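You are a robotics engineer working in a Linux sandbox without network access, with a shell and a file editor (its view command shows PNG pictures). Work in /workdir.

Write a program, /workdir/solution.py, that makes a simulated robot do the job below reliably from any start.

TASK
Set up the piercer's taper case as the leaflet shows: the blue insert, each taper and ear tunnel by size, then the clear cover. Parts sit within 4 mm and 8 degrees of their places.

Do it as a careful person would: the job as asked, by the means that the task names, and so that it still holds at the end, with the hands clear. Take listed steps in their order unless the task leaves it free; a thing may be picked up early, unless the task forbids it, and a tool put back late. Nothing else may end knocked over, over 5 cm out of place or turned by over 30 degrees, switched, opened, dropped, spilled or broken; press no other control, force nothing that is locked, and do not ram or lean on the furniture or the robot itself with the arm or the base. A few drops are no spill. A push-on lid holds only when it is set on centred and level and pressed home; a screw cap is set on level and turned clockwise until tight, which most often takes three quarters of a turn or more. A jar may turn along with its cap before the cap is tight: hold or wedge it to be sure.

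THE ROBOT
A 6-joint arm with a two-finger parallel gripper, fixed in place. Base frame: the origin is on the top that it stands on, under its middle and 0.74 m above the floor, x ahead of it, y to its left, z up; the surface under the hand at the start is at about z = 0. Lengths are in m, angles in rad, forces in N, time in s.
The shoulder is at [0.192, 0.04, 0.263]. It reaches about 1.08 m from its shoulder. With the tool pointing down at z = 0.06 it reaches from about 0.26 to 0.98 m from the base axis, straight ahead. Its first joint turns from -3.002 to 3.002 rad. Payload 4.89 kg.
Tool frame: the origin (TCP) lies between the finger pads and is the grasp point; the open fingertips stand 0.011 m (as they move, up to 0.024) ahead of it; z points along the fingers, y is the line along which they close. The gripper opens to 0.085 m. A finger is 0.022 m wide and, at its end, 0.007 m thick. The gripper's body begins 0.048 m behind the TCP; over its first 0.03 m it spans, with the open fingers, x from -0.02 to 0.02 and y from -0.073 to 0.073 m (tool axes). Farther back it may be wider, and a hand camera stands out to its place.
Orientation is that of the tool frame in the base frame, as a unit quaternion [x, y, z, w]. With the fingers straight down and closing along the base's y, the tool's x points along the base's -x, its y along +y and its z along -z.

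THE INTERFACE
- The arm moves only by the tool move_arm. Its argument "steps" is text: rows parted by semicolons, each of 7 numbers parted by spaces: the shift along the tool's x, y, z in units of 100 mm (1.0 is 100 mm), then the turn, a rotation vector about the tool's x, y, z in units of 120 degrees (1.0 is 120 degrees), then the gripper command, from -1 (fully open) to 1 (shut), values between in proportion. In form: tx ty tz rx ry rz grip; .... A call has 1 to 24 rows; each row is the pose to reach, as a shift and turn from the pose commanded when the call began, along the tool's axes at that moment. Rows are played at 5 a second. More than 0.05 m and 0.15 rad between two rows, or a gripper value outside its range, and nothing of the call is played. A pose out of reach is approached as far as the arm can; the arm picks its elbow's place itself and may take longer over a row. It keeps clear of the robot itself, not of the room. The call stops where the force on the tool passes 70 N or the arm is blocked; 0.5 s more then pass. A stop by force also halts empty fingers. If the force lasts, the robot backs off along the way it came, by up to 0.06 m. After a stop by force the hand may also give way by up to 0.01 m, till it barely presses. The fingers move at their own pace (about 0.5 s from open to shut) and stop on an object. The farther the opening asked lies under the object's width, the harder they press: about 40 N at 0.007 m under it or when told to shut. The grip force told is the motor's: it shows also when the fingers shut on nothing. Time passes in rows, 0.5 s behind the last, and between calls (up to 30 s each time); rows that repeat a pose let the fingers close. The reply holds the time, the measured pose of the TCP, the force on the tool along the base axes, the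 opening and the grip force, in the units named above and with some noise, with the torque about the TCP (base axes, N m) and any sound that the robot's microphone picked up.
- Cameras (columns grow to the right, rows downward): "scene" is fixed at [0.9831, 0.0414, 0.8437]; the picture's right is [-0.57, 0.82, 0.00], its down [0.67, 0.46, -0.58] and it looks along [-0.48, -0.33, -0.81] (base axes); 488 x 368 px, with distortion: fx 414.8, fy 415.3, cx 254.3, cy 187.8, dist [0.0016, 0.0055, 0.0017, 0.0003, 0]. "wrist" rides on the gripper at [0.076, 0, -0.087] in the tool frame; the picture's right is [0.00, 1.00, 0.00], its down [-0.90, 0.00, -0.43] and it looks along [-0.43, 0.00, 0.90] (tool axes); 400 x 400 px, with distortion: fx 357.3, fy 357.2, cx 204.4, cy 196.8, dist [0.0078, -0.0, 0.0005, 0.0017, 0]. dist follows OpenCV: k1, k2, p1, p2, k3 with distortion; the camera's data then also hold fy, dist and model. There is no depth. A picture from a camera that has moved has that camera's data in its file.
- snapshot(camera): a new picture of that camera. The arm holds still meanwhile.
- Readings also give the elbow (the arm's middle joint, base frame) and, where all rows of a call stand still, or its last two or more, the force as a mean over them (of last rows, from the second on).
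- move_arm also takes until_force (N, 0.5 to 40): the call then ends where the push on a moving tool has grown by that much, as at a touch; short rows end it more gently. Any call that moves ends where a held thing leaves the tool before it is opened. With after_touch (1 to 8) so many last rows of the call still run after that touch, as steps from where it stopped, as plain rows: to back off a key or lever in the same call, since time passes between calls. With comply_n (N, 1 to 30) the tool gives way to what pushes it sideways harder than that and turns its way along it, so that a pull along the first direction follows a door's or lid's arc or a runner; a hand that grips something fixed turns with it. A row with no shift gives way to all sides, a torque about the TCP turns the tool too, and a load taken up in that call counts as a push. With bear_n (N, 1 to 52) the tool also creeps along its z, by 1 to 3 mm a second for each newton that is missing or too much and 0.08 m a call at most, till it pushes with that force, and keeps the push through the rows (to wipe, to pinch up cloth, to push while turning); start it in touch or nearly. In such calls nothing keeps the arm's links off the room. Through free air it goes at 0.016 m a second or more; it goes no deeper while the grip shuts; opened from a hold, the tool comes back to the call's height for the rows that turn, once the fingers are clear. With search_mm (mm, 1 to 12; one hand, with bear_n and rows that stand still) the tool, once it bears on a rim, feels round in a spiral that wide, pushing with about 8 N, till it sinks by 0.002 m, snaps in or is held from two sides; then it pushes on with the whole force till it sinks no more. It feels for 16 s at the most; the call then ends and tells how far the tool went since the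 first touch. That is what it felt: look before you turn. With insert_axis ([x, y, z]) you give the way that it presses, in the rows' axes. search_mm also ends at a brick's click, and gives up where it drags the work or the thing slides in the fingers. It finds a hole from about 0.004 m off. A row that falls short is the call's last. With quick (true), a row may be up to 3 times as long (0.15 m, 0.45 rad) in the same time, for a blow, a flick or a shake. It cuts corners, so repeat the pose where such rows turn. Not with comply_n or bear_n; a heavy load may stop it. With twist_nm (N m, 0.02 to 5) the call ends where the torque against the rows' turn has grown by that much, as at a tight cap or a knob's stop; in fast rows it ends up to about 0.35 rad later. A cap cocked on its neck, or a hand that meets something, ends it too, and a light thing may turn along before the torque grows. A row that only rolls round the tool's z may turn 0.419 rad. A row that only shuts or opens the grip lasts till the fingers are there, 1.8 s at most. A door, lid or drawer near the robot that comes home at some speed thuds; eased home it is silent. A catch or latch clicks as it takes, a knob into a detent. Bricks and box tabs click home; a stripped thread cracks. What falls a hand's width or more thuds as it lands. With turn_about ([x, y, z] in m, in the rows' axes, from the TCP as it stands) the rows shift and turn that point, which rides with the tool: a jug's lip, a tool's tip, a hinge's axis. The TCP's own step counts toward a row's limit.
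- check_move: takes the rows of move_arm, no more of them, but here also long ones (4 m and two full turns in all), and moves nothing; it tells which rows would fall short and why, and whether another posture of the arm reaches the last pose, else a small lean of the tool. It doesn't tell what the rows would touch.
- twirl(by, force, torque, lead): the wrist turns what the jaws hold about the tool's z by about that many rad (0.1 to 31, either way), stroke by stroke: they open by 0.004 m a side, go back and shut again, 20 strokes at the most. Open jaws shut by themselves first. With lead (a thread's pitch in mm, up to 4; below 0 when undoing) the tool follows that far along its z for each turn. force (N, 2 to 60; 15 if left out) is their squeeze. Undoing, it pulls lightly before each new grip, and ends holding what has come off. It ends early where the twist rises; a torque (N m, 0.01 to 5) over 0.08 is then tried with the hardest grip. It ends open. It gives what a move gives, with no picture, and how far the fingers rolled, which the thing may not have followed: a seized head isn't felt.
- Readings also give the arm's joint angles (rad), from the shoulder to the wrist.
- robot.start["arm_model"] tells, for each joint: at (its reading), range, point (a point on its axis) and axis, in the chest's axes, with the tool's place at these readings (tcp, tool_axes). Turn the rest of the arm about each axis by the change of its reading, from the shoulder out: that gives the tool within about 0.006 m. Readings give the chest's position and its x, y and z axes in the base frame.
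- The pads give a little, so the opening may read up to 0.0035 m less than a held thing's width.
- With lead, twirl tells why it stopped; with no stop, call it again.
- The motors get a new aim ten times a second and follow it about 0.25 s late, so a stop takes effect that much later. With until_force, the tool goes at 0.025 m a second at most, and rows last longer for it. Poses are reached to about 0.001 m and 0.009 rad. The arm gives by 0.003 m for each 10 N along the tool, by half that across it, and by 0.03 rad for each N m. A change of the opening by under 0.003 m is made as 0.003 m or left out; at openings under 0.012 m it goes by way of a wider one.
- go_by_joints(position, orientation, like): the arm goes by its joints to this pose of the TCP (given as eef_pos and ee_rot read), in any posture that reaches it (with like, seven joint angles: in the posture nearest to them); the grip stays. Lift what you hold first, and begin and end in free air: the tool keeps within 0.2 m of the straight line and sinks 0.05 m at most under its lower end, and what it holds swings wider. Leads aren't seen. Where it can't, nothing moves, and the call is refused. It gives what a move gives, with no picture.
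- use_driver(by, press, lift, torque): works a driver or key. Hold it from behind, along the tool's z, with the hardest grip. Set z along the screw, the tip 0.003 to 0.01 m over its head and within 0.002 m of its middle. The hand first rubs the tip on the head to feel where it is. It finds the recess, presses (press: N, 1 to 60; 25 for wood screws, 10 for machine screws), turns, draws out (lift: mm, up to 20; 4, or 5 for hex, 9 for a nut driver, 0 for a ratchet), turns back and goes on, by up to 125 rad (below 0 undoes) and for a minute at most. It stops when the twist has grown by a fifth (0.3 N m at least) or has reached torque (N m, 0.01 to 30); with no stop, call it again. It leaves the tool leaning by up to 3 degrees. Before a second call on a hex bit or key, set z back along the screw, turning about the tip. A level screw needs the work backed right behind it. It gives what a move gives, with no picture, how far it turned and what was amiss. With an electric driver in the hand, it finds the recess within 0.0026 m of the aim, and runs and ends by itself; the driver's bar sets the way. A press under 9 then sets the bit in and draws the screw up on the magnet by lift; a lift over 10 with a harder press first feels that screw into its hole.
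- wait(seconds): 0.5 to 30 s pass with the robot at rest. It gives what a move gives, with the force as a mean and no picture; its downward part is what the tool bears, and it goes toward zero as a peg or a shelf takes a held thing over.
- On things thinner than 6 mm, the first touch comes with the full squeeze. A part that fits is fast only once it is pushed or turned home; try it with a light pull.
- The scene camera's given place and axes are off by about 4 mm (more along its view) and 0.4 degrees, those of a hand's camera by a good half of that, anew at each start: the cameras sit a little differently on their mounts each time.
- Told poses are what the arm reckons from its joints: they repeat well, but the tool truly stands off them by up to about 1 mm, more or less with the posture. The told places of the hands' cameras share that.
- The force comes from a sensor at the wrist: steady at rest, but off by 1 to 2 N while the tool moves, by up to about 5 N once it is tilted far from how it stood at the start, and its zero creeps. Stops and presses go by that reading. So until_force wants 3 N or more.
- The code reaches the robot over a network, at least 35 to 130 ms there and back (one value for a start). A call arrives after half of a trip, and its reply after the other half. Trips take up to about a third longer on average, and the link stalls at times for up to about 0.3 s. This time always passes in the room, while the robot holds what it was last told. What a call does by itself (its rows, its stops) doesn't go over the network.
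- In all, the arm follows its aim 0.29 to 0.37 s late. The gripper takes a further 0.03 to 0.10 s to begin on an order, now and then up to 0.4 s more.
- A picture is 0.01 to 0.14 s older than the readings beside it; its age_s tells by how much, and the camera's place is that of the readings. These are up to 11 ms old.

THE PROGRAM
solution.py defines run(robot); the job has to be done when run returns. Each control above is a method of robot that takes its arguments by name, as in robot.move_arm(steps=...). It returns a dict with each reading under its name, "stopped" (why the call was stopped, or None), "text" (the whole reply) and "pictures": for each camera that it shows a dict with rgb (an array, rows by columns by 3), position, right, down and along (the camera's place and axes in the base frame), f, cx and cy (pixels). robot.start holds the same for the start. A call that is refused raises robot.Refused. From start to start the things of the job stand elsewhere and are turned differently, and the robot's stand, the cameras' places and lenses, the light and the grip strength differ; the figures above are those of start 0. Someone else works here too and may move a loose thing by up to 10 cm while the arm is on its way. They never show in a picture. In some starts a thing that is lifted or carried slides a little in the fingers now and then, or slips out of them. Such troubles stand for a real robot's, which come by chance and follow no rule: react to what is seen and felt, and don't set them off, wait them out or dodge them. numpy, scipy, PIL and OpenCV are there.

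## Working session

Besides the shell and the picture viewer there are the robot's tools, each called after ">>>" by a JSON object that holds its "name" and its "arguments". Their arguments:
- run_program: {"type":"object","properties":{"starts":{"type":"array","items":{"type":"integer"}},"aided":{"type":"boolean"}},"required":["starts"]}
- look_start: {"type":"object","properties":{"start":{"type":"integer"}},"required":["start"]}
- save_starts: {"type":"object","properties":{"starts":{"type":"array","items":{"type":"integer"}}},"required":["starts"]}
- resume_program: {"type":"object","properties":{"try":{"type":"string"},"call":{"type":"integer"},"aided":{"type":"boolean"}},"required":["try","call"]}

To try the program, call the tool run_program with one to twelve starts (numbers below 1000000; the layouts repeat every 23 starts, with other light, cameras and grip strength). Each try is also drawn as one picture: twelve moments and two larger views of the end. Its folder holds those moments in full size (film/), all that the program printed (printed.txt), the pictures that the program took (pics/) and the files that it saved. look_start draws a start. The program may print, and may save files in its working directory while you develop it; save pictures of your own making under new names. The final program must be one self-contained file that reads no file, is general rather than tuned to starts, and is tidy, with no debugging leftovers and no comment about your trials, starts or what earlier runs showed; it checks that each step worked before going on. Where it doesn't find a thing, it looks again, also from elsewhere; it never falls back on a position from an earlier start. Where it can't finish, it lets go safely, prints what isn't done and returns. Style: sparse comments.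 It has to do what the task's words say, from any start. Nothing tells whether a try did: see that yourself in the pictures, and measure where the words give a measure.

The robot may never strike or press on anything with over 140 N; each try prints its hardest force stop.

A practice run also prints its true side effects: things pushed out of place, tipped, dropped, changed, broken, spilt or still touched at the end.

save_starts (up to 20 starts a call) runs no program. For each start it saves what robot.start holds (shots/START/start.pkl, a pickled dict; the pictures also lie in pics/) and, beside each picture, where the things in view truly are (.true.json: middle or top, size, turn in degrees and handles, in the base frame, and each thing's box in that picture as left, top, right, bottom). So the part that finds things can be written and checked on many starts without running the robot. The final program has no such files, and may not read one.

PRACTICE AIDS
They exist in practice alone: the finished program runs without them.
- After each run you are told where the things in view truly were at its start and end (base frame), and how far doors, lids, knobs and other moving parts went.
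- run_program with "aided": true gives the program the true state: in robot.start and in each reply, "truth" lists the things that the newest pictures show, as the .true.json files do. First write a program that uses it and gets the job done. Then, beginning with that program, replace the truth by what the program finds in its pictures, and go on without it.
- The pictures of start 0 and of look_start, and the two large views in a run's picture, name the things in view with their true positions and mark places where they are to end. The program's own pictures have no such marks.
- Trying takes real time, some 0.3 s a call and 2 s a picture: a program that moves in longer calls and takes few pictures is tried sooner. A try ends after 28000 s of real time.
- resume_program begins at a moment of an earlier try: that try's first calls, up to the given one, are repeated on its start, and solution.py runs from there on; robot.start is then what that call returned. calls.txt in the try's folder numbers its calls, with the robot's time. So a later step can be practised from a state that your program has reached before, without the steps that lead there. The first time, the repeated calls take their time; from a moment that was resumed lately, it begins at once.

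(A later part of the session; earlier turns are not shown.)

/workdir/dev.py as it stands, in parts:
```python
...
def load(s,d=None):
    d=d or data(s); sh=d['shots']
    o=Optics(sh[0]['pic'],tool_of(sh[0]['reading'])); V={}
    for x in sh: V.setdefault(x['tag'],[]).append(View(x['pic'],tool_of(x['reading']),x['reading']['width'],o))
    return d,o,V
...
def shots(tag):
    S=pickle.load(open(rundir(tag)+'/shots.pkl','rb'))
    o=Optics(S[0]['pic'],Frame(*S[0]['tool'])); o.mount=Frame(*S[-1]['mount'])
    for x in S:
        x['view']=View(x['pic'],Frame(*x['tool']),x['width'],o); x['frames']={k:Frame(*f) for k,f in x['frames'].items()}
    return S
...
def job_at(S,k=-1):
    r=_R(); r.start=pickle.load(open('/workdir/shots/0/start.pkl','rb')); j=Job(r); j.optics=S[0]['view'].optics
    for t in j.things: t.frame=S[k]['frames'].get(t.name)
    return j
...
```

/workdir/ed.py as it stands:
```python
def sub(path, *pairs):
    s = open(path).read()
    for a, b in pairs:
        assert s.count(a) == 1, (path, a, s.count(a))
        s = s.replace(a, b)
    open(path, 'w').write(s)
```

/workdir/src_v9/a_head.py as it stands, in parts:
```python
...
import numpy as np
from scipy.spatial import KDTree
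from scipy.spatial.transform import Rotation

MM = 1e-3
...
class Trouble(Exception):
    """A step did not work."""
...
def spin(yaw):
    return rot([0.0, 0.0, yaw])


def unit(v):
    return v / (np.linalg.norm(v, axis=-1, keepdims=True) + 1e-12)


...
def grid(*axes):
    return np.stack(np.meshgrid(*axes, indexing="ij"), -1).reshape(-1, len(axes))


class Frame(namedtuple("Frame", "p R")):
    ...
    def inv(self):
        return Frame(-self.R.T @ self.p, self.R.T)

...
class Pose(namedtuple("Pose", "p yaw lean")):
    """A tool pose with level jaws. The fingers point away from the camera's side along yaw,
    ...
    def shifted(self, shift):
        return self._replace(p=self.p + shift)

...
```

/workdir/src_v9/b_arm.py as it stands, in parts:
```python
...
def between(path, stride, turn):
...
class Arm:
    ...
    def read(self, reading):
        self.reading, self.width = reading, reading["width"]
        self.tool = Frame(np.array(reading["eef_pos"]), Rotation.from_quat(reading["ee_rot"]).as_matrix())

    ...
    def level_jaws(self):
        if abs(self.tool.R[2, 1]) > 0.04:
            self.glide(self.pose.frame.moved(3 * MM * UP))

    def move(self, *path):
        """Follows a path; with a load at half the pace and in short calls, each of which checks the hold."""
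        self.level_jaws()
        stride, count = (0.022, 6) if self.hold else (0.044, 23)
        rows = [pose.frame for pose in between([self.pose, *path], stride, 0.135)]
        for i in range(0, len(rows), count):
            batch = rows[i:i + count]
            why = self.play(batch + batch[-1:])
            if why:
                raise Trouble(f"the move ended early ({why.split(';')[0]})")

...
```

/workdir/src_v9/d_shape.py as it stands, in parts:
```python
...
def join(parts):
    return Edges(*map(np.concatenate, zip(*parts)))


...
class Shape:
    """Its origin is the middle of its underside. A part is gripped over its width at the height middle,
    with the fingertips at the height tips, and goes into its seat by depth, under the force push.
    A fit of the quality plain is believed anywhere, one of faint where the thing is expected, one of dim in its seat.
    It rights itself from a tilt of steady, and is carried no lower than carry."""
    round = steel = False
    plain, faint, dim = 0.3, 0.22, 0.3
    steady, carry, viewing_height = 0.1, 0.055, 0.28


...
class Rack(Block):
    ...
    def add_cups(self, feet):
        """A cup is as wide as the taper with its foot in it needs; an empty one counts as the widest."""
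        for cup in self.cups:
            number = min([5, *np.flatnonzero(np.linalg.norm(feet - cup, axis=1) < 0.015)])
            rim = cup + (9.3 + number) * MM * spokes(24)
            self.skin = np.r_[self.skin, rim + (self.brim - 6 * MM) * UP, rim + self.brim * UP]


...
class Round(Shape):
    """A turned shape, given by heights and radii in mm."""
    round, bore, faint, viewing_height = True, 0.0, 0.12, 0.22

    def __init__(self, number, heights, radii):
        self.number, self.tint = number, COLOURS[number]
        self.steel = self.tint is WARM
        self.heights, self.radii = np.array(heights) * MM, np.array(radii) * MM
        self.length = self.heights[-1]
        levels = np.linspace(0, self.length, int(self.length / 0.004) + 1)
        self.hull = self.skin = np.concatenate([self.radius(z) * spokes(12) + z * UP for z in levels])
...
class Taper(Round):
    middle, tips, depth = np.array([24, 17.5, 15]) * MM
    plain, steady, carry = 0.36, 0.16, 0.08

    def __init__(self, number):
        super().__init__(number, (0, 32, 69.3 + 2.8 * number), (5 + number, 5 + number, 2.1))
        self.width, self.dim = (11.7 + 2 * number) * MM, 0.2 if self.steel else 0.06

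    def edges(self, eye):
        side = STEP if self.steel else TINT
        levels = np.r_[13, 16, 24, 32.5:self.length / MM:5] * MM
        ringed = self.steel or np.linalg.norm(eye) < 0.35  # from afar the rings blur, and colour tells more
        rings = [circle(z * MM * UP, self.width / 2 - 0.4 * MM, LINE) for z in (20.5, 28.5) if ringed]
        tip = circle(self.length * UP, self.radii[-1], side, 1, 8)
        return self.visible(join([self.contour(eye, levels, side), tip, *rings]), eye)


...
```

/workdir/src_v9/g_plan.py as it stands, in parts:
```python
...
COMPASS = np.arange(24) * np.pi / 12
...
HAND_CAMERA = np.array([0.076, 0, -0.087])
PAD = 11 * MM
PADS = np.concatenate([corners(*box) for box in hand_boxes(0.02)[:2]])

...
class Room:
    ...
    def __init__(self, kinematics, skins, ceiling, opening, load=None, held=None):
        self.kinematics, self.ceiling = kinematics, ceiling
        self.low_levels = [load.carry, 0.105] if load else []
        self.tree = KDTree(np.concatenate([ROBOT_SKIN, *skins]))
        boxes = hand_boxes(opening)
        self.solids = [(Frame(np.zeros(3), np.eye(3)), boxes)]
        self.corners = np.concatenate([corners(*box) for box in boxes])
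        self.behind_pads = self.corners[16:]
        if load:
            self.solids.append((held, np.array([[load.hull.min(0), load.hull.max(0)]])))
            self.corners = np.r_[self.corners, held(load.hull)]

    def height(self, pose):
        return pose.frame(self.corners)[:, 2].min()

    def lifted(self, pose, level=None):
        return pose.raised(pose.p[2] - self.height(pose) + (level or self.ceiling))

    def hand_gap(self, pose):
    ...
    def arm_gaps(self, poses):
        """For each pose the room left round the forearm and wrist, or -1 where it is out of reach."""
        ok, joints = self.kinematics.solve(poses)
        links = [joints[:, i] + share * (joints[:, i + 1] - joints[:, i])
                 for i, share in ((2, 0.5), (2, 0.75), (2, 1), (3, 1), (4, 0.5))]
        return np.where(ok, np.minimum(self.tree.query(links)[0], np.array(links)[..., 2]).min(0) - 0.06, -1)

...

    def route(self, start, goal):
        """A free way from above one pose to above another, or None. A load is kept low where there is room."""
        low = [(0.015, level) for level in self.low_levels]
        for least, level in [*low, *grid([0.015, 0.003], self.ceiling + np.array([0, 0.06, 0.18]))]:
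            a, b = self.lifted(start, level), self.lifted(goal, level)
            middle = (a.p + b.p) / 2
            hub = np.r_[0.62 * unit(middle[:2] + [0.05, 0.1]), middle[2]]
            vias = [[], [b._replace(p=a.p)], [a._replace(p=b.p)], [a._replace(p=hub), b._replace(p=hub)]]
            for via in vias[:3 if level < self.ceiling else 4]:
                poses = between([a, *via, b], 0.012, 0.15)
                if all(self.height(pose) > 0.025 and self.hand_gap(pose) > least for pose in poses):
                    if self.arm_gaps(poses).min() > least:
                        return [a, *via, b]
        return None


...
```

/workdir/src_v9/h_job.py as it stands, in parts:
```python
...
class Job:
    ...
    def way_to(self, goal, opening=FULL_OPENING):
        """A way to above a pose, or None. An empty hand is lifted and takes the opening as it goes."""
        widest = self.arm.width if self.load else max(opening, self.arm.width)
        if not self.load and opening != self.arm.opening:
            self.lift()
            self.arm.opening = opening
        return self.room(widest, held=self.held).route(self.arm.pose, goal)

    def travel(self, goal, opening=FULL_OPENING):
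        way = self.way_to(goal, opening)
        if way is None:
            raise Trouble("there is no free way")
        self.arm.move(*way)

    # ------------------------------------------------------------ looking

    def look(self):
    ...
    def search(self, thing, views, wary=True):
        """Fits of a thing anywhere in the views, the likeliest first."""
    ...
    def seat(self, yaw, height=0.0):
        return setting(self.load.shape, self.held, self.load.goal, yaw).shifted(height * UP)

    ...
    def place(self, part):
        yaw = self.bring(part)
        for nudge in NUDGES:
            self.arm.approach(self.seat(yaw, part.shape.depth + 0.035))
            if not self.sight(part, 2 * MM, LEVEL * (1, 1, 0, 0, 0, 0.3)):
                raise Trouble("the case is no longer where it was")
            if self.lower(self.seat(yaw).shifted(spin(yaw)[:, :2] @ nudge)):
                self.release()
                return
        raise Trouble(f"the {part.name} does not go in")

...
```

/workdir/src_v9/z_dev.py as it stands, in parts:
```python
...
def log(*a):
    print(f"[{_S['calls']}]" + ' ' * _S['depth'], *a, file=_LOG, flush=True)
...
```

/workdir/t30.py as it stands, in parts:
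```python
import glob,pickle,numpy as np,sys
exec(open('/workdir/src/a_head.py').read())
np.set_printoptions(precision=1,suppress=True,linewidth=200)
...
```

```bash
cd /workdir && python3 - <<'E'
import glob,re,numpy as np,collections
C=collections.Counter(); ex=collections.defaultdict(list)
for d in sorted(glob.glob('runs/0*/log.txt')):
    tag=d.split('/')[-2]
    if tag[:3] not in ('020','023','028','036','037','038','041','043'): continue
    L=open(d).read().split('\n'); cur='stock'; ph=''; last=-99
    for l in L:
        m=re.search(r'install (.*) t=',l)
        if m: cur=m.group(1); ph='locate'
        m=re.search(r'\] +(pick|place|review) ',l)
        if m: ph=m.group(1)
        if 'slipped' in l: ph='slip'
        m=re.search(r'TRUTH (.*) moved \[(.*?)\] -> \[(.*?)\]',l)
        if m:
            a,b=(np.array(m.group(k).split(','),float) for k in (2,3))
            if np.linalg.norm(a-b)>.03 and ph!='slip' and not (m.group(1)==cur and ph=='place'):
                kind=re.sub(r'\d+ mm ','',m.group(1))
                k=(kind,'target' if m.group(1)==cur else 'other',ph); C[k]+=1; ex[k].append(tag+' '+m.group(1)+' in '+cur)
for k,v in C.most_common(): print(k,v,ex[k][:4])
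E
grep -h " way (" runs/04[13]*/log.txt runs/038*/log.txt | sed 's/.*way//' | sort | uniq -c
```

```text
('insert', 'target', 'pick') 10 ['020_start8 insert in insert', '023_start79 insert in insert', '023_start82 insert in insert', '023_start87 insert in insert']
('ear tunnel', 'target', 'pick') 9 ['020_start22 14 mm ear tunnel in 14 mm ear tunnel', '020_start25 16 mm ear tunnel in 16 mm ear tunnel', '023_start80 18 mm ear tunnel in 18 mm ear tunnel', '028_start94 12 mm ear tunnel in 12 mm ear tunnel']
('taper', 'target', 'pick') 2 ['020_start15 14 mm taper in 14 mm taper', '020_start8 14 mm taper in 14 mm taper']
('ear tunnel', 'other', 'pick') 2 ['020_start22 18 mm ear tunnel in 16 mm ear tunnel', '020_start22 20 mm ear tunnel in 16 mm ear tunnel']
('cover', 'other', 'locate') 1 ['037_start151 cover in 14 mm ear tunnel']
    141  (2, 'level 105')
      2  (2, 'level 128')
      1  (2, 'level 308')
    125  (2, 'level 55')
    117  (2, 'level 80')
      1  (3, 'level 105')
      4  (3, 'level 55')
      3  (3, 'level 80')
      2  (4, 'level 128')
```

```bash
cd /workdir && python3 - <<'E'
from ed import sub
sub('src/a_head.py',('''from scipy.spatial import KDTree
''','''from scipy.ndimage import maximum_filter1d
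from scipy.spatial import KDTree
'''))
sub('src/b_arm.py',('''        """Follows a path; with a load at half the pace and in short calls, each of which checks the hold."""
        self.level_jaws()
        stride, count = (0.022, 6) if self.hold else (0.044, 23)
''','''        """Follows a path; with a load at half the pace and in short calls, each of which checks the hold."""
        self.level_jaws()
        stride, count = (0.022, 4) if self.hold else (0.044, 23)
'''))
sub('src/d_shape.py',('steady, carry, viewing_height = 0.1, 0.055, 0.28','steady, carry, viewing_height = 0.1, 0.045, 0.28'),
('round, bore, faint, viewing_height = True, 0.0, 0.12, 0.22','round, bore, faint, carry, viewing_height = True, 0.0, 0.12, 0.035, 0.22'),
('plain, steady, carry = 0.36, 0.16, 0.08','plain, steady = 0.36, 0.16'))
sub('src/g_plan.py',('''        self.low_levels = [load.carry, 0.105] if load else []
''','''        self.levels = load and [level for level in LEVELS if level >= load.carry]
'''),('''PAD = 11 * MM
''','''LEVELS = (0.035, 0.045, 0.06, 0.08, 0.105, 0.135)
PAD = 11 * MM
'''),('''    def route(self, start, goal):
        """A free way from above one pose to above another, or None. A load is kept low where there is room."""
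        low = [(0.015, level) for level in self.low_levels]
        for least, level in [*low, *grid([0.015, 0.003], self.ceiling + np.array([0, 0.06, 0.18]))]:
            a, b = self.lifted(start, level), self.lifted(goal, level)
            middle = (a.p + b.p) / 2
            hub = np.r_[0.62 * unit(middle[:2] + [0.05, 0.1]), middle[2]]
            vias = [[], [b._replace(p=a.p)], [a._replace(p=b.p)], [a._replace(p=hub), b._replace(p=hub)]]
            for via in vias[:3 if level < self.ceiling else 4]:
''','''    def skim(self, path, limit):
        """A path with each pose as low as it is free, and a cost by its height; None where that reaches the limit."""
        path = [pose._replace(p=pose.p * [1, 1, 0]) for pose in path]
        poses, levels = [path[0], *between(path, 0.02, 0.135)], []
        for pose in poses:
            least = min(0.015, *(0.005 + np.linalg.norm(pose.p - end.p) / 8 for end in (path[0], path[-1])))
            free = (level for level in self.levels if self.hand_gap(self.lifted(pose, level)) > least)
            levels.append(next(free, np.inf))
            cost = np.sum(maximum_filter1d(levels, 3) ** 2) + (len(poses) - len(levels)) * self.levels[0] ** 2
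            if cost >= limit:
                return None, limit
        return [self.lifted(pose, level) for pose, level in zip(poses, maximum_filter1d(levels, 3))], cost

    def low_route(self, start, goal):
        """The way on which a load has least far to fall, with a step aside at either end; or None."""
        path = [start, goal]
        best, lowest = None, np.inf
        for end, i in ((start, 1), (goal, -1)):
            asides = [end.shifted(0.09 * spin(end.yaw + turn)[:, 0]) for turn in COMPASS[::2]]
            for other in [path] + [[*path[:i], aside, *path[i:]] for aside in asides]:
                way, cost = self.skim(other, lowest)
                if way and self.arm_gaps(way).min() > 0.008:
                    path, best, lowest = other, way, cost
        return best

    def high_route(self, start, goal):
        """A free way from above one pose to above another, or None."""
        for least, level in grid([0.015, 0.003], self.ceiling + np.array([0, 0.06, 0.18])):
            a, b = self.lifted(start, level), self.lifted(goal, level)
            middle = (a.p + b.p) / 2
            hub = np.r_[0.62 * unit(middle[:2] + [0.05, 0.1]), middle[2]]
            for via in ([], [b._replace(p=a.p)], [a._replace(p=b.p)], [a._replace(p=hub), b._replace(p=hub)]):
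'''))
sub('src/h_job.py',('''        return self.room(widest, held=self.held).route(self.arm.pose, goal)
''','''        room = self.room(widest, held=self.held)
        return self.load and room.low_route(self.arm.pose, goal) or room.high_route(self.arm.pose, goal)
'''),('''            raise Trouble("there is no free way")
        self.arm.move(*way)
''','''            raise Trouble("there is no free way")
        if self.load:
            self.arm.move(way.pop(0))
        self.arm.move(*way)
'''),('self.seat(yaw, part.shape.depth + 0.035)','self.seat(yaw, part.shape.carry)'))
E
cat > t48.py <<'E'
from dev import *
import re
tot=[]
for d in sorted(sum((glob.glob(f'runs/{a}*/log.txt') for a in sys.argv[1:]),[])):
    txt=open(d).read(); X=shots(d.split('/')[1]); print(d)
    for m in re.finditer(r'pick ([^\n]*?) t=[^\n]*\n(?:[^\n]*chose nothing\n)*[^\n]*chose \((.*?)\) yaw (\S+) lean (\S+)[^\n]*\n(?:(?![^\n]*(?:TROUBLE|pick ))[^\n]*\n)*?\[(\d+)\] +place [^\n]*\n[^\n]*chose \((.*?)\) yaw (\S+) lean (\S+) gap (\S+)',txt):
        name=m.group(1); call=int(m.group(5))
        k=[i for i,x in enumerate(X) if x['call']>call][0]
        if X[k]['load']!=name: continue
        j=job_at(X,k); t=[p for p in j.parts if p.name==name][0]; j.load=t; j.held=Frame(*X[k]['grip'])
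        x0=[y for y in X if y.get('spots') is not None][0]
        j.rack.shape.add_cups(x0['frames']['rack'].inv()([x0['frames'][p.name].p for p in j.tapers]))
        P=lambda a,b,c: Pose(np.array(a.split(','),float)*MM,np.radians(float(b)),np.radians(float(c)))
        a,b=P(*m.group(2,3,4)),P(*m.group(6,7,8))
        room=j.room(X[k]['width'],held=j.held); t0=time.process_time(); w=room.low_route(a,b); dt=time.process_time()-t0
        lv=w and [round(room.height(p)*1e3) for p in w]
        print(f'  {name:18s} {dt:.1f}s gap {m.group(9):>5}',w and ''.join(str(np.argmin(np.abs(np.array(LEVELS)*1e3-l))) for l in lv))
E
python3 t48.py 041_start160 041_start173 041_start176 041_start181
```

```text
runs/041_start160/log.txt
  insert             0.1s gap   3.6 111111111111
  10 mm taper        0.1s gap  35.0 000000000000000000
  12 mm taper        0.1s gap  13.1 00000000000000000
  14 mm taper        0.1s gap  16.3 022210000000000000000
  16 mm taper        0.1s gap  17.7 000000000000000000000
  18 mm taper        0.0s gap  18.9 000000000000000000
  20 mm taper        0.1s gap  17.4 000000000
  10 mm ear tunnel   0.9s gap   5.4 00000000000000000000000000000000000000
  12 mm ear tunnel   2.8s gap   1.0 0000000000000000000000000000000000000000000000000
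  14 mm ear tunnel   2.4s gap   1.5 000000000000000000000000000000000000000000000000000
  16 mm ear tunnel   3.0s gap   0.6 0000011222222111110000111111000000
  18 mm ear tunnel   2.5s gap   0.3 00000000000000000000000000000000000000000
  20 mm ear tunnel   1.1s gap   2.3 00000014444443
  cover              0.5s gap 117.8 1111111111111111111114444
runs/041_start173/log.txt
  insert             0.0s gap   3.6 111111111111
  10 mm taper        0.1s gap  34.1 00000000000000000
  12 mm taper        0.1s gap  13.4 000000000000000000000000000000000000
  14 mm taper        0.1s gap  14.5 0111100000000000000
  16 mm taper        0.0s gap  16.0 00000000000000000
  18 mm taper        0.1s gap  16.9 000000000000000000000000000000000000
  20 mm taper        0.4s gap  17.1 00000000000000000000000
  10 mm ear tunnel   0.1s gap   5.8 00000000000000000000
  12 mm ear tunnel   0.1s gap   1.4 0000000
  14 mm ear tunnel   0.3s gap  -0.2 000000000000000000000000
  16 mm ear tunnel   0.1s gap   0.6 000000000000000000
  18 mm ear tunnel   0.1s gap   0.1 00000000000
  20 mm ear tunnel   0.0s gap   3.1 000000000000000
  cover              0.5s gap 118.1 111111111111111111111111114444
runs/041_start176/log.txt
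  insert             0.0s gap   3.6 11111111111111
  10 mm taper        0.1s gap  34.2 0000000000000000000
  12 mm taper        0.1s gap  12.6 000000000000000
  14 mm taper        0.3s gap  16.9 01111100000000000000000
  16 mm taper        0.1s gap  18.2 0000000000000000000000
  18 mm taper        0.0s gap  16.9 00000000000000000000
  20 mm taper        0.0s gap  17.2 00000000000000
  10 mm ear tunnel   2.0s gap   5.8 000000000000000000000000000000000000
  12 mm ear tunnel   0.4s gap   0.3 00000000000
  14 mm ear tunnel   1.6s gap   0.8 0000000000001344441
  16 mm ear tunnel   1.3s gap  -0.2 00000000000033333300000
  18 mm ear tunnel   1.0s gap  -0.5 00001444441
  20 mm ear tunnel   0.1s gap   1.8 00000000
  cover              0.5s gap 118.3 111111111111111114444444
runs/041_start181/log.txt
  insert             0.1s gap   3.6 1111111111111111
  10 mm taper        0.1s gap  31.0 0000000000000000000
  12 mm taper        0.1s gap  13.2 000000000000000000000000000000000000
  14 mm taper        0.2s gap  14.5 000000000000000000000
  16 mm taper        0.1s gap  15.6 00000000000000000000
  18 mm taper        0.1s gap  16.5 00000000000000000000000000000000000
  20 mm taper        0.6s gap  17.5 0000000000000000000000
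  10 mm ear tunnel   0.2s gap   5.8 00000000000000000000
  12 mm ear tunnel   0.1s gap   1.1 0000000
  14 mm ear tunnel   0.3s gap   1.6 0000000000000000000000000000
  16 mm ear tunnel   0.1s gap  -1.3 00000000000000000000
  18 mm ear tunnel   0.1s gap   0.4 00000000000
  20 mm ear tunnel   0.2s gap   1.3 0000000000000000000000111100000000
  cover              0.4s gap 118.4 1111111111111111114444
```

```bash
cd /workdir; ls; cat build.sh; wc -l src/*.py; awk 'length>120' src/[a-h]_*.py
```

```text
base0.py
body.py
build.sh
cache
cal0.npy
caseavg.npy
dev.py
drops.py
ds.py
ed.py
geo0.py
geo1.py
geo2.py
holds.pkl
m.png
m1.png
m2.png
mkresume.py
mont.py
mont2.py
o1.txt
o2.txt
pics
pk.py
pts.pkl
rect.py
rep.py
runs
shots
show.py
slides.py
solution.py
src
src_v0
src_v1
src_v2
src_v3
src_v4
src_v5
src_v6
src_v7
src_v8
src_v9
start0
t1.py
t10.py
t11.py
t12.py
t13.py
t14.py
t15.py
t16.py
t17.py
t18.py
t19.py
t19b.py
t2.py
t20.py
t21.py
t22.py
t23.py
t24.py
t25.py
t26.py
t27.py
t3.py
t30.py
t31.py
t32.py
t33.pkl
t33.py
t34.py
t35.py
t36.py
t37.py
t38.py
t39.py
t4.py
t40.py
t41.py
t42.py
t43.py
t44.py
t45.py
t46.py
t47.py
t48.py
t5.py
t6.py
t7.py
t8.py
t9.py
tab.py
v
#!/bin/sh
cd /workdir
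if [ "$1" = final ]; then cat src/[a-h]_*.py > solution.py; else cat src/[a-h]_*.py src/z_dev.py > solution.py; fi
python3 -c "import ast;ast.parse(open('solution.py').read())" && wc -l solution.py
   82 src/a_head.py
  163 src/b_arm.py
  124 src/c_view.py
  278 src/d_shape.py
    6 src/dev_log.py
  119 src/e_fit.py
  107 src/f_find.py
  210 src/g_plan.py
  556 src/h_job.py
   46 src/x_collect.py
   54 src/x_phys.py
   96 src/z_dev.py
 1841 total
```

```bash
cd /workdir; cat src/a_head.py src/b_arm.py src/g_plan.py
```

```text
"""Sets up the taper case: the insert, six tapers, six ear tunnels, then the cover."""
import copy
from collections import namedtuple
from itertools import islice

import cv2
import numpy as np
from scipy.ndimage import maximum_filter1d
from scipy.spatial import KDTree
from scipy.spatial.transform import Rotation

MM = 1e-3
UP = np.array([0.0, 0.0, 1.0])


class Trouble(Exception):
    """A step did not work."""


class Lost(Trouble):
    """A thing is nowhere to be seen."""


def rot(vector):
    return cv2.Rodrigues(np.asarray(vector, float))[0]


def rotvec(matrix):
    return Rotation.from_matrix(matrix).as_rotvec()


def spin(yaw):
    return rot([0.0, 0.0, yaw])


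def unit(v):
    return v / (np.linalg.norm(v, axis=-1, keepdims=True) + 1e-12)


def wrap(angle):
    return (angle + np.pi) % (2 * np.pi) - np.pi


def heading(v):
    return np.arctan2(v[1], v[0])


def grid(*axes):
    return np.stack(np.meshgrid(*axes, indexing="ij"), -1).reshape(-1, len(axes))


class Frame(namedtuple("Frame", "p R")):
    def __call__(self, points):
        return np.asarray(points) @ self.R.T + self.p

    def __matmul__(self, other):
        return Frame(self(other.p), self.R @ other.R)

    def inv(self):
        return Frame(-self.R.T @ self.p, self.R.T)

    def moved(self, shift, turn=(0.0, 0.0, 0.0)):
        return Frame(self.p + shift, rot(turn) @ self.R)


class Pose(namedtuple("Pose", "p yaw lean")):
    """A tool pose with level jaws. The fingers point away from the camera's side along yaw,
    lean tips them that way, and yaw is not wrapped: it tells how far the wrist is wound."""

    @property
    def frame(self):
        return Frame(self.p, spin(self.yaw) @ rot([0.0, np.pi - self.lean, 0.0]))

    def shifted(self, shift):
        return self._replace(p=self.p + shift)

    def raised(self, z):
        return self._replace(p=np.r_[self.p[:2], max(z, self.p[2])])

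    def toward(self, other, share):
        return Pose(*(a + share * (b - a) for a, b in zip(self, other)))


# ---------------------------------------------------------------- the arm

FULL_OPENING = 0.085
GIVE = 0.37 * MM  # how far the tool falls short of its aim for each newton


def fingertip(opening):
    """How far the fingertips stand ahead of the TCP."""
    return np.sqrt(0.0572 ** 2 - (opening / 2 - 0.0058) ** 2) - 0.0332


def hand_boxes(opening):
    """The hand as boxes (low corner, high corner) in the tool frame; the pads come first."""
    y, tip = opening / 2 / MM, fingertip(opening) / MM
    knuckle = 59 + 14 * opening / FULL_OPENING
    finger = [(11, y, y + 7.5, tip - 38, tip), (8, y + 7, y + 15, tip - 38, tip - 13),
              (13, y + 3, y + 22, tip - 46, tip - 36), (20, y + 1, y + 31, tip - 60, tip - 44),
              (20, min(y, 12), (y + 31 + knuckle) / 2, -52, tip - 56), (20, 0, knuckle, -95, -48)]
    boxes = [((-x, min(s * a, s * b), top), (x, max(s * a, s * b), end))
             for x, a, b, top, end in finger for s in (1, -1)]
    boxes += [((-40, -42, -190), (40, 42, -78)), ((40, -24, -135), (105, 24, -76))]
    return np.array(boxes) * MM


def between(path, stride, turn):
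    poses = []
    for a, b in zip(path, path[1:]):
        n = max(np.linalg.norm(b.p - a.p) / stride, np.hypot(b.yaw - a.yaw, b.lean - a.lean) / turn)
        n = max(1, int(np.ceil(n)))
        poses += [a.toward(b, k / n) for k in range(1, n + 1)]
    return poses


class Kinematics:
    # The first three joints keep the arm off the robot's body within these ranges.
    CLEAR_RANGES = ((-1.8, 1.8), (-0.55, 1.9), (0.3, 2.73))

    def __init__(self, start):
        model = start["arm_model"]
        self.joints = [i for i, axis in enumerate(model["axis"]) if np.any(axis)]
        chest = Frame(np.array(start["chest position"]), np.array(start["chest axes"]).T)
        self.at = np.array(model["at"])[self.joints]
        self.axes = unit(np.array(model["axis"])[self.joints] @ chest.R.T)
        self.points = chest(np.array(model["point"])[self.joints])
        self.tool = chest @ Frame(np.array(model["tcp"]), np.array(model["tool_axes"]).T)
        self.limits = np.array(model["range"])[self.joints] + [0.04, -0.04]
        self.limits[:3] = self.CLEAR_RANGES
        self.seed = self.at + 0.0
        self.seed[1:5] = [0.5, 1.9, 2.4, np.pi / 2]

    def forward(self, q):
        R, t = np.tile(np.eye(3), (len(q), 1, 1)), np.zeros((len(q), 3))
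        points, axes = [], []
        for axis, point, angle in zip(self.axes, self.points, (q - self.at).T):
            points.append(R @ point + t)
            axes.append(R @ axis)
            R = R @ Rotation.from_rotvec(np.outer(angle, axis)).as_matrix()
            t = points[-1] - R @ point
        return R @ self.tool.p + t, R @ self.tool.R, np.stack(points, 1), np.stack(axes, 1)

    def solve(self, poses):
        """For each pose: whether it is in reach, and where the joints are there."""
        p = np.array([pose.p for pose in poses])
        R = np.array([pose.frame.R for pose in poses])
        wrist = p - 0.24 * R[:, :, 2]
        q = np.tile(self.seed, (len(p), 1))
        q[:, 0] = heading(wrist.T) - np.arcsin(0.13 / np.maximum(np.hypot(*wrist.T[:2]), 0.15))
        q[:, 5] = q[:, 0] - [pose.yaw for pose in poses]
        for _ in range(14):
            tcp, axes_now, points, axes = self.forward(q)
            error = np.c_[p - tcp, 0.3 * rotvec(R @ axes_now.transpose(0, 2, 1))]
            J = np.concatenate([np.cross(axes, tcp[:, None] - points), 0.3 * axes], 2)
            step = np.linalg.solve(J @ J.transpose(0, 2, 1) + 1e-4 * np.eye(6), J @ error[..., None])[..., 0]
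            q += step / np.maximum(1.0, np.abs(step).max(1, keepdims=True) / 0.5)
        ok = (np.linalg.norm(error, axis=1) < MM) & (np.abs(np.sin(q[:, 4])) > 0.3)
        return ok & np.all((q > self.limits[:, 0]) & (q < self.limits[:, 1]), 1), points


class Arm:
    def __init__(self, robot):
        self.robot = robot
        self.kinematics = Kinematics(robot.start)
        self.opening, self.hold, self.slipped = robot.start["width"], 0.0, False
        self.read(robot.start)

    def read(self, reading):
        self.reading, self.width = reading, reading["width"]
        self.tool = Frame(np.array(reading["eef_pos"]), Rotation.from_quat(reading["ee_rot"]).as_matrix())

    @property
    def pose(self):
        p, R = self.tool
        joints = self.reading["joint angles"]
        wound = joints[0] - joints[-1]
        yaw = wound + wrap(heading(R[:, 1]) - np.pi / 2 - wound)
        return Pose(p, yaw, np.arctan2(R[:, 2] @ spin(yaw)[:, 0], -R[2, 2]))

    def play(self, frames, **options):
        """Plays up to 24 rows; gives why they were not all reached, or None."""
        grip = np.clip(1 - 2 * self.opening / FULL_OPENING, -1, 1)
        rows = [self.tool.inv() @ frame for frame in frames]
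        rows = [np.r_[row.p * 10, rotvec(row.R) / np.radians(120), grip] for row in rows]
        try:
            self.read(self.robot.move_arm(steps=";".join(" ".join(f"{v:.6f}" for v in row) for row in rows), **options))
        except self.robot.Refused as refusal:
            raise Trouble(f"a move was refused ({refusal})") from refusal
        if self.width < self.hold - 1.2 * MM or "left the tool" in (self.reading["stopped"] or ""):
            self.hold, self.slipped = self.width, True
            raise Trouble("the load slipped")
        return self.reading["stopped"] or ("out of reach" if "out of reach" in self.reading["text"] else None)

    def glide(self, frame, **options):
        """A short move to any frame."""
        shift, turn = frame.p - self.tool.p, rotvec(frame.R @ self.tool.R.T)
        return self.play([self.tool.moved(share * shift, share * turn) for share in (0.25, 0.5, 0.75, 1, 1)], **options)

    def level_jaws(self):
        if abs(self.tool.R[2, 1]) > 0.04:
            self.glide(self.pose.frame.moved(3 * MM * UP))

    def move(self, *path):
        """Follows a path; with a load at half the pace and in short calls, each of which checks the hold."""
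        self.level_jaws()
        stride, count = (0.022, 4) if self.hold else (0.044, 23)
        rows = [pose.frame for pose in between([self.pose, *path], stride, 0.135)]
        for i in range(0, len(rows), count):
            batch = rows[i:i + count]
            why = self.play(batch + batch[-1:])
            if why:
                raise Trouble(f"the move ended early ({why.split(';')[0]})")

    def feel(self, pose, force, stride=0.002):
        """Goes toward a pose till it touches something; gives how far short of it that was."""
        self.level_jaws()
        stride = max(stride, np.linalg.norm(pose.p - self.tool.p) / 22)
        rows = [row.frame for row in between([self.pose, pose], stride, 0.135)]
        self.play(rows + rows[-1:], until_force=force)
        return np.linalg.norm(pose.p - self.tool.p)

    def approach(self, pose, slack=2.5 * MM):
        if self.feel(pose, 6, 0.004) > slack:
            raise Trouble("something is in the way")

    def press(self, pose, force):
        """Pushes down toward a pose and eases off again; gives how far above it the push ended."""
        aim = pose.p[2] - force * GIVE
        push = [self.tool.moved(z * UP) for z in np.linspace(0, aim - self.tool.p[2], 20)]
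        stopped = self.play(push + 3 * push[-1:])
        height = self.tool.p[2]
        if not stopped:
            self.glide(self.tool.moved((height - aim) * UP))
        return height - pose.p[2]

    def set_opening(self, opening):
        self.opening, self.hold, self.slipped = opening, 0.0, False
        self.play([self.tool] * 3)

    def grip(self):
        self.set_opening(0.0)
        self.hold = self.width


# ---------------------------------------------------------------- planning

COMPASS = np.arange(24) * np.pi / 12
BOTH_WAYS = np.array([0, np.pi])
STAND = np.array([[-0.1, -0.22, 0], [0.137, 0.22, 0.05]])
TRUNK = np.array([[-0.03, -0.09, 0], [0.15, 0.09, 0.35]])
ROBOT_SKIN = np.r_[box_skin(*STAND, 0.01), box_skin(*TRUNK, 0.02)]
HAND_CAMERA = np.array([0.076, 0, -0.087])
LEVELS = (0.035, 0.045, 0.06, 0.08, 0.105, 0.135)
PAD = 11 * MM
PADS = np.concatenate([corners(*box) for box in hand_boxes(0.02)[:2]])


def slack_yaw(p):
    """The yaw at which the wrist is not wound."""
    return heading(p) - np.arcsin(0.13 / max(np.hypot(*p[:2]), 0.15))


def winding(pose):
    return wrap(pose.yaw - slack_yaw(pose.p))


def unwound(pose):
    return pose._replace(yaw=slack_yaw(pose.p) + winding(pose))


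def putting(point, place, yaw, lean):
    """The pose that puts a point of the tool frame at a place."""
    return Pose(place - Pose(np.zeros(3), yaw, lean).frame(point), yaw, lean)


class Room:
    """What the arm has to keep clear of, with the hand opened so far and perhaps a load in it."""

    def __init__(self, kinematics, skins, ceiling, opening, load=None, held=None):
        self.kinematics, self.ceiling = kinematics, ceiling
        self.levels = load and [level for level in LEVELS if level >= load.carry]
        self.tree = KDTree(np.concatenate([ROBOT_SKIN, *skins]))
        boxes = hand_boxes(opening)
        self.solids = [(Frame(np.zeros(3), np.eye(3)), boxes)]
        self.corners = np.concatenate([corners(*box) for box in boxes])
        self.behind_pads = self.corners[16:]
        if load:
            self.solids.append((held, np.array([[load.hull.min(0), load.hull.max(0)]])))
            self.corners = np.r_[self.corners, held(load.hull)]

    def height(self, pose):
        return pose.frame(self.corners)[:, 2].min()

    def lifted(self, pose, level=None):
        return pose.raised(pose.p[2] - self.height(pose) + (level or self.ceiling))

    def hand_gap(self, pose):
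        frame = pose.frame
        near = self.tree.data[self.tree.query_ball_point(frame([0, 0, -0.03]), 0.21)]
        near = near[near[:, 2] > self.height(pose) - MM]
        gap = frame(self.behind_pads)[:, 2].min()
        for place, boxes in self.solids:
            local = (frame @ place).inv()(near)
            outside = np.maximum(boxes[:, :1] - local, local - boxes[:, 1:])
            gap = (np.linalg.norm(outside.clip(0), axis=2) + outside.max(2).clip(None, 0)).min(initial=gap)
        return gap

    def arm_gaps(self, poses):
        """For each pose the room left round the forearm and wrist, or -1 where it is out of reach."""
        ok, joints = self.kinematics.solve(poses)
        links = [joints[:, i] + share * (joints[:, i + 1] - joints[:, i])
                 for i, share in ((2, 0.5), (2, 0.75), (2, 1), (3, 1), (4, 0.5))]
        return np.where(ok, np.minimum(self.tree.query(links)[0], np.array(links)[..., 2]).min(0) - 0.06, -1)

    def choose(self, options, least, ample):
        """The best of (cost, pose) that can be come down to from above, or None; a gap under ample costs more."""
        options = sorted(((cost, unwound(pose)) for cost, pose in options), key=lambda option: option[0])
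        best, lowest = None, np.inf
        for i in range(0, len(options), 100):
            costs, poses = zip(*options[i:i + 100])
            if costs[0] >= lowest:
                break
            tops = [self.lifted(pose) for pose in poses]
            gaps = self.arm_gaps([*poses, *tops]).reshape(2, -1).min(0)
            for cost, pose, top, gap in zip(costs, poses, tops, gaps):
                for step in [pose, *between([pose, top], 0.012, 1)]:
                    gap = min(gap, self.hand_gap(step)) if gap >= least and cost < lowest else -1
                    total = cost + 3 * max(0, 1 - gap / ample)
                    if gap < least or total >= lowest:
                        break
                else:
                    best, lowest = pose, total
        return best

    def skim(self, path, limit):
        """A path with each pose as low as it is free, and a cost by its height; None where that reaches the limit."""
        path = [pose._replace(p=pose.p * [1, 1, 0]) for pose in path]
        poses, levels = [path[0], *between(path, 0.02, 0.135)], []
        for pose in poses:
            least = min(0.015, *(0.005 + np.linalg.norm(pose.p - end.p) / 8 for end in (path[0], path[-1])))
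            free = (level for level in self.levels if self.hand_gap(self.lifted(pose, level)) > least)
            levels.append(next(free, np.inf))
            cost = np.sum(maximum_filter1d(levels, 3) ** 2) + (len(poses) - len(levels)) * self.levels[0] ** 2
            if cost >= limit:
                return None, limit
        return [self.lifted(pose, level) for pose, level in zip(poses, maximum_filter1d(levels, 3))], cost

    def low_route(self, start, goal):
        """The way on which a load has least far to fall, with a step aside at either end; or None."""
        path = [start, goal]
        best, lowest = None, np.inf
        for end, i in ((start, 1), (goal, -1)):
            asides = [end.shifted(0.09 * spin(end.yaw + turn)[:, 0]) for turn in COMPASS[::2]]
            for other in [path] + [[*path[:i], aside, *path[i:]] for aside in asides]:
                way, cost = self.skim(other, lowest)
                if way and self.arm_gaps(way).min() > 0.008:
                    path, best, lowest = other, way, cost
        return best

    def high_route(self, start, goal):
        """A free way from above one pose to above another, or None."""
        for least, level in grid([0.015, 0.003], self.ceiling + np.array([0, 0.06, 0.18])):
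            a, b = self.lifted(start, level), self.lifted(goal, level)
            middle = (a.p + b.p) / 2
            hub = np.r_[0.62 * unit(middle[:2] + [0.05, 0.1]), middle[2]]
            for via in ([], [b._replace(p=a.p)], [a._replace(p=b.p)], [a._replace(p=hub), b._replace(p=hub)]):
                poses = between([a, *via, b], 0.012, 0.15)
                if all(self.height(pose) > 0.025 and self.hand_gap(pose) > least for pose in poses):
                    if self.arm_gaps(poses).min() > least:
                        return [a, *via, b]
        return None


def viewpoints(target, height, slant, yaw):
    """Poses from which the hand camera sees a target at that height, slant and yaw, or nearly so."""
    for turn, lean, higher in grid(wrap(COMPASS), [0, -0.17, 0.17, 0.35], [0, 0.05, 0.1]):
        eye = target + (height + higher) * (UP - np.tan(slant + lean) * spin(yaw + turn)[:, 0])
        yield abs(turn) + 4 * abs(lean) + 15 * higher, putting(HAND_CAMERA, eye, yaw + turn, lean)


def upright_lean(shape, held):
    """The tool's lean at which what it holds stands upright."""
    lean = np.arctan2(-held.R[0, 2], -held.R[2, 2])
    return (lean + 2.1) % np.pi - 2.1 if isinstance(shape, Tunnel) else lean


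def grips(shape, frame, shallow):
    """The ways to take a thing, the better first: the width between the jaws, and poses with their costs."""
    if not shape.round:
        yield shape.width, grasps(shape, frame, heading(frame.R[:, 0]) + BOTH_WAYS, [shape.middle], -2 * MM)
    elif tilt(frame) < 0.15:
        yield shape.width, grasps(shape, frame, COMPASS, [shape.middle], -4 * MM)
    else:
        yaws = heading(frame.R[:, 2]) + BOTH_WAYS
        stations = np.arange(8 * MM, shape.length - 0.015, 4 * MM) if isinstance(shape, Taper) else [shape.middle]
        overlap = -0.27 * shape.width if shallow else -2 * MM
        yield shape.width, grasps(shape, frame, yaws, stations, 2 * MM if tilt(frame) > 1 and not shallow else overlap)
        if isinstance(shape, Tunnel):
            width = shape.length if tilt(frame) > 1 else shape.width
            yield width, grasps(shape, frame, yaws + np.pi / 2, stations, overlap)


def grasps(shape, frame, yaws, stations, overlap):
    """Poses that grip a thing at stations along its axis, with the pads reaching past the axis by overlap."""
    floor = frame(shape.hull)[:, 2].min()
    below = shape.middle - shape.tips + (0.01 if tilt(frame) > 1 else 0)
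    for station, yaw, lean, higher in grid(stations, yaws, np.radians(np.r_[-35:36:5]), np.r_[0:11:2] * MM):
        point = frame(station * UP)
        height = max(floor + 1.5 * MM, point[2] - below) + higher + PAD * (abs(np.sin(lean)) + np.cos(lean))
        if (height - point[2]) * np.cos(lean) < PAD - overlap:
            pose = putting([0, 0, fingertip(shape.width) - PAD], np.r_[point[:2], height], yaw, lean)
            upright = upright_lean(shape, pose.frame.inv() @ frame)
            awkward = 2 * abs(lean) + abs(upright) + 6 * max(0, -1.05 - upright, upright - 0.6)
            yield awkward + 400 * higher + 100 * abs(station - shape.middle), pose


def gripped(shape, held):
    """A thing's frame in the tool frame once the jaws have centred and squared it."""
    middle = held(shape.middle * UP) * [1, 0, 1]
    if abs(held.R[1, 2]) > 0.7:
        return Frame(middle - shape.middle * held.R[:, 2], held.R)
    z = unit(held.R[:, 2] * [1, 0, 1])
    y = np.array([0, 1.0 if shape.round else np.sign(held.R[1, 1]), 0])
    held = Frame(middle - shape.middle * z, np.c_[np.cross(y, z), y, z])
    if abs(np.arctan2(-z[0], -z[2]) - upright_lean(shape, held)) > 1:
        return held @ Frame(shape.length * UP, rot([0, np.pi, 0]))
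    return held


def setting(shape, held, goal, yaw):
    """The pose near a yaw that brings a held thing to its goal."""
    lean = upright_lean(shape, held)
    if not shape.round:
        turn = heading(goal.R[:, 0]) - heading((Pose(0, yaw, lean).frame.R @ held.R)[:, 0])
        yaw += wrap(2 * turn) / 2 if isinstance(shape, Cover) else wrap(turn)
    return putting(held.p, goal.p, yaw, lean)


def set_downs(shape, held, spots):
    """Poses that put a held thing on the bare top: upright if that can be done, else lying."""
    middle = held(shape.middle * UP)
    load = np.r_[held(shape.hull), PADS] - middle
    leans = upright_lean(shape, held) + np.pi / 24 * np.r_[-24:25]
    for lean in leans[(leans > -1.4) & (leans < 0.8)]:
        hand = Pose(np.zeros(3), 0, lean).frame
        slant = tilt(hand @ held)
        cost = 6 * slant if slant < shape.steady else 8 + 6 * abs(slant - np.pi / 2) + abs(lean)
        height = -hand(load)[:, 2].min()
        for far, spot in spots:
            for yaw in COMPASS[::2]:
                pose = putting(middle, np.r_[spot, height], yaw, lean)
                yield cost + far + 0.1 * abs(winding(pose)), pose
```

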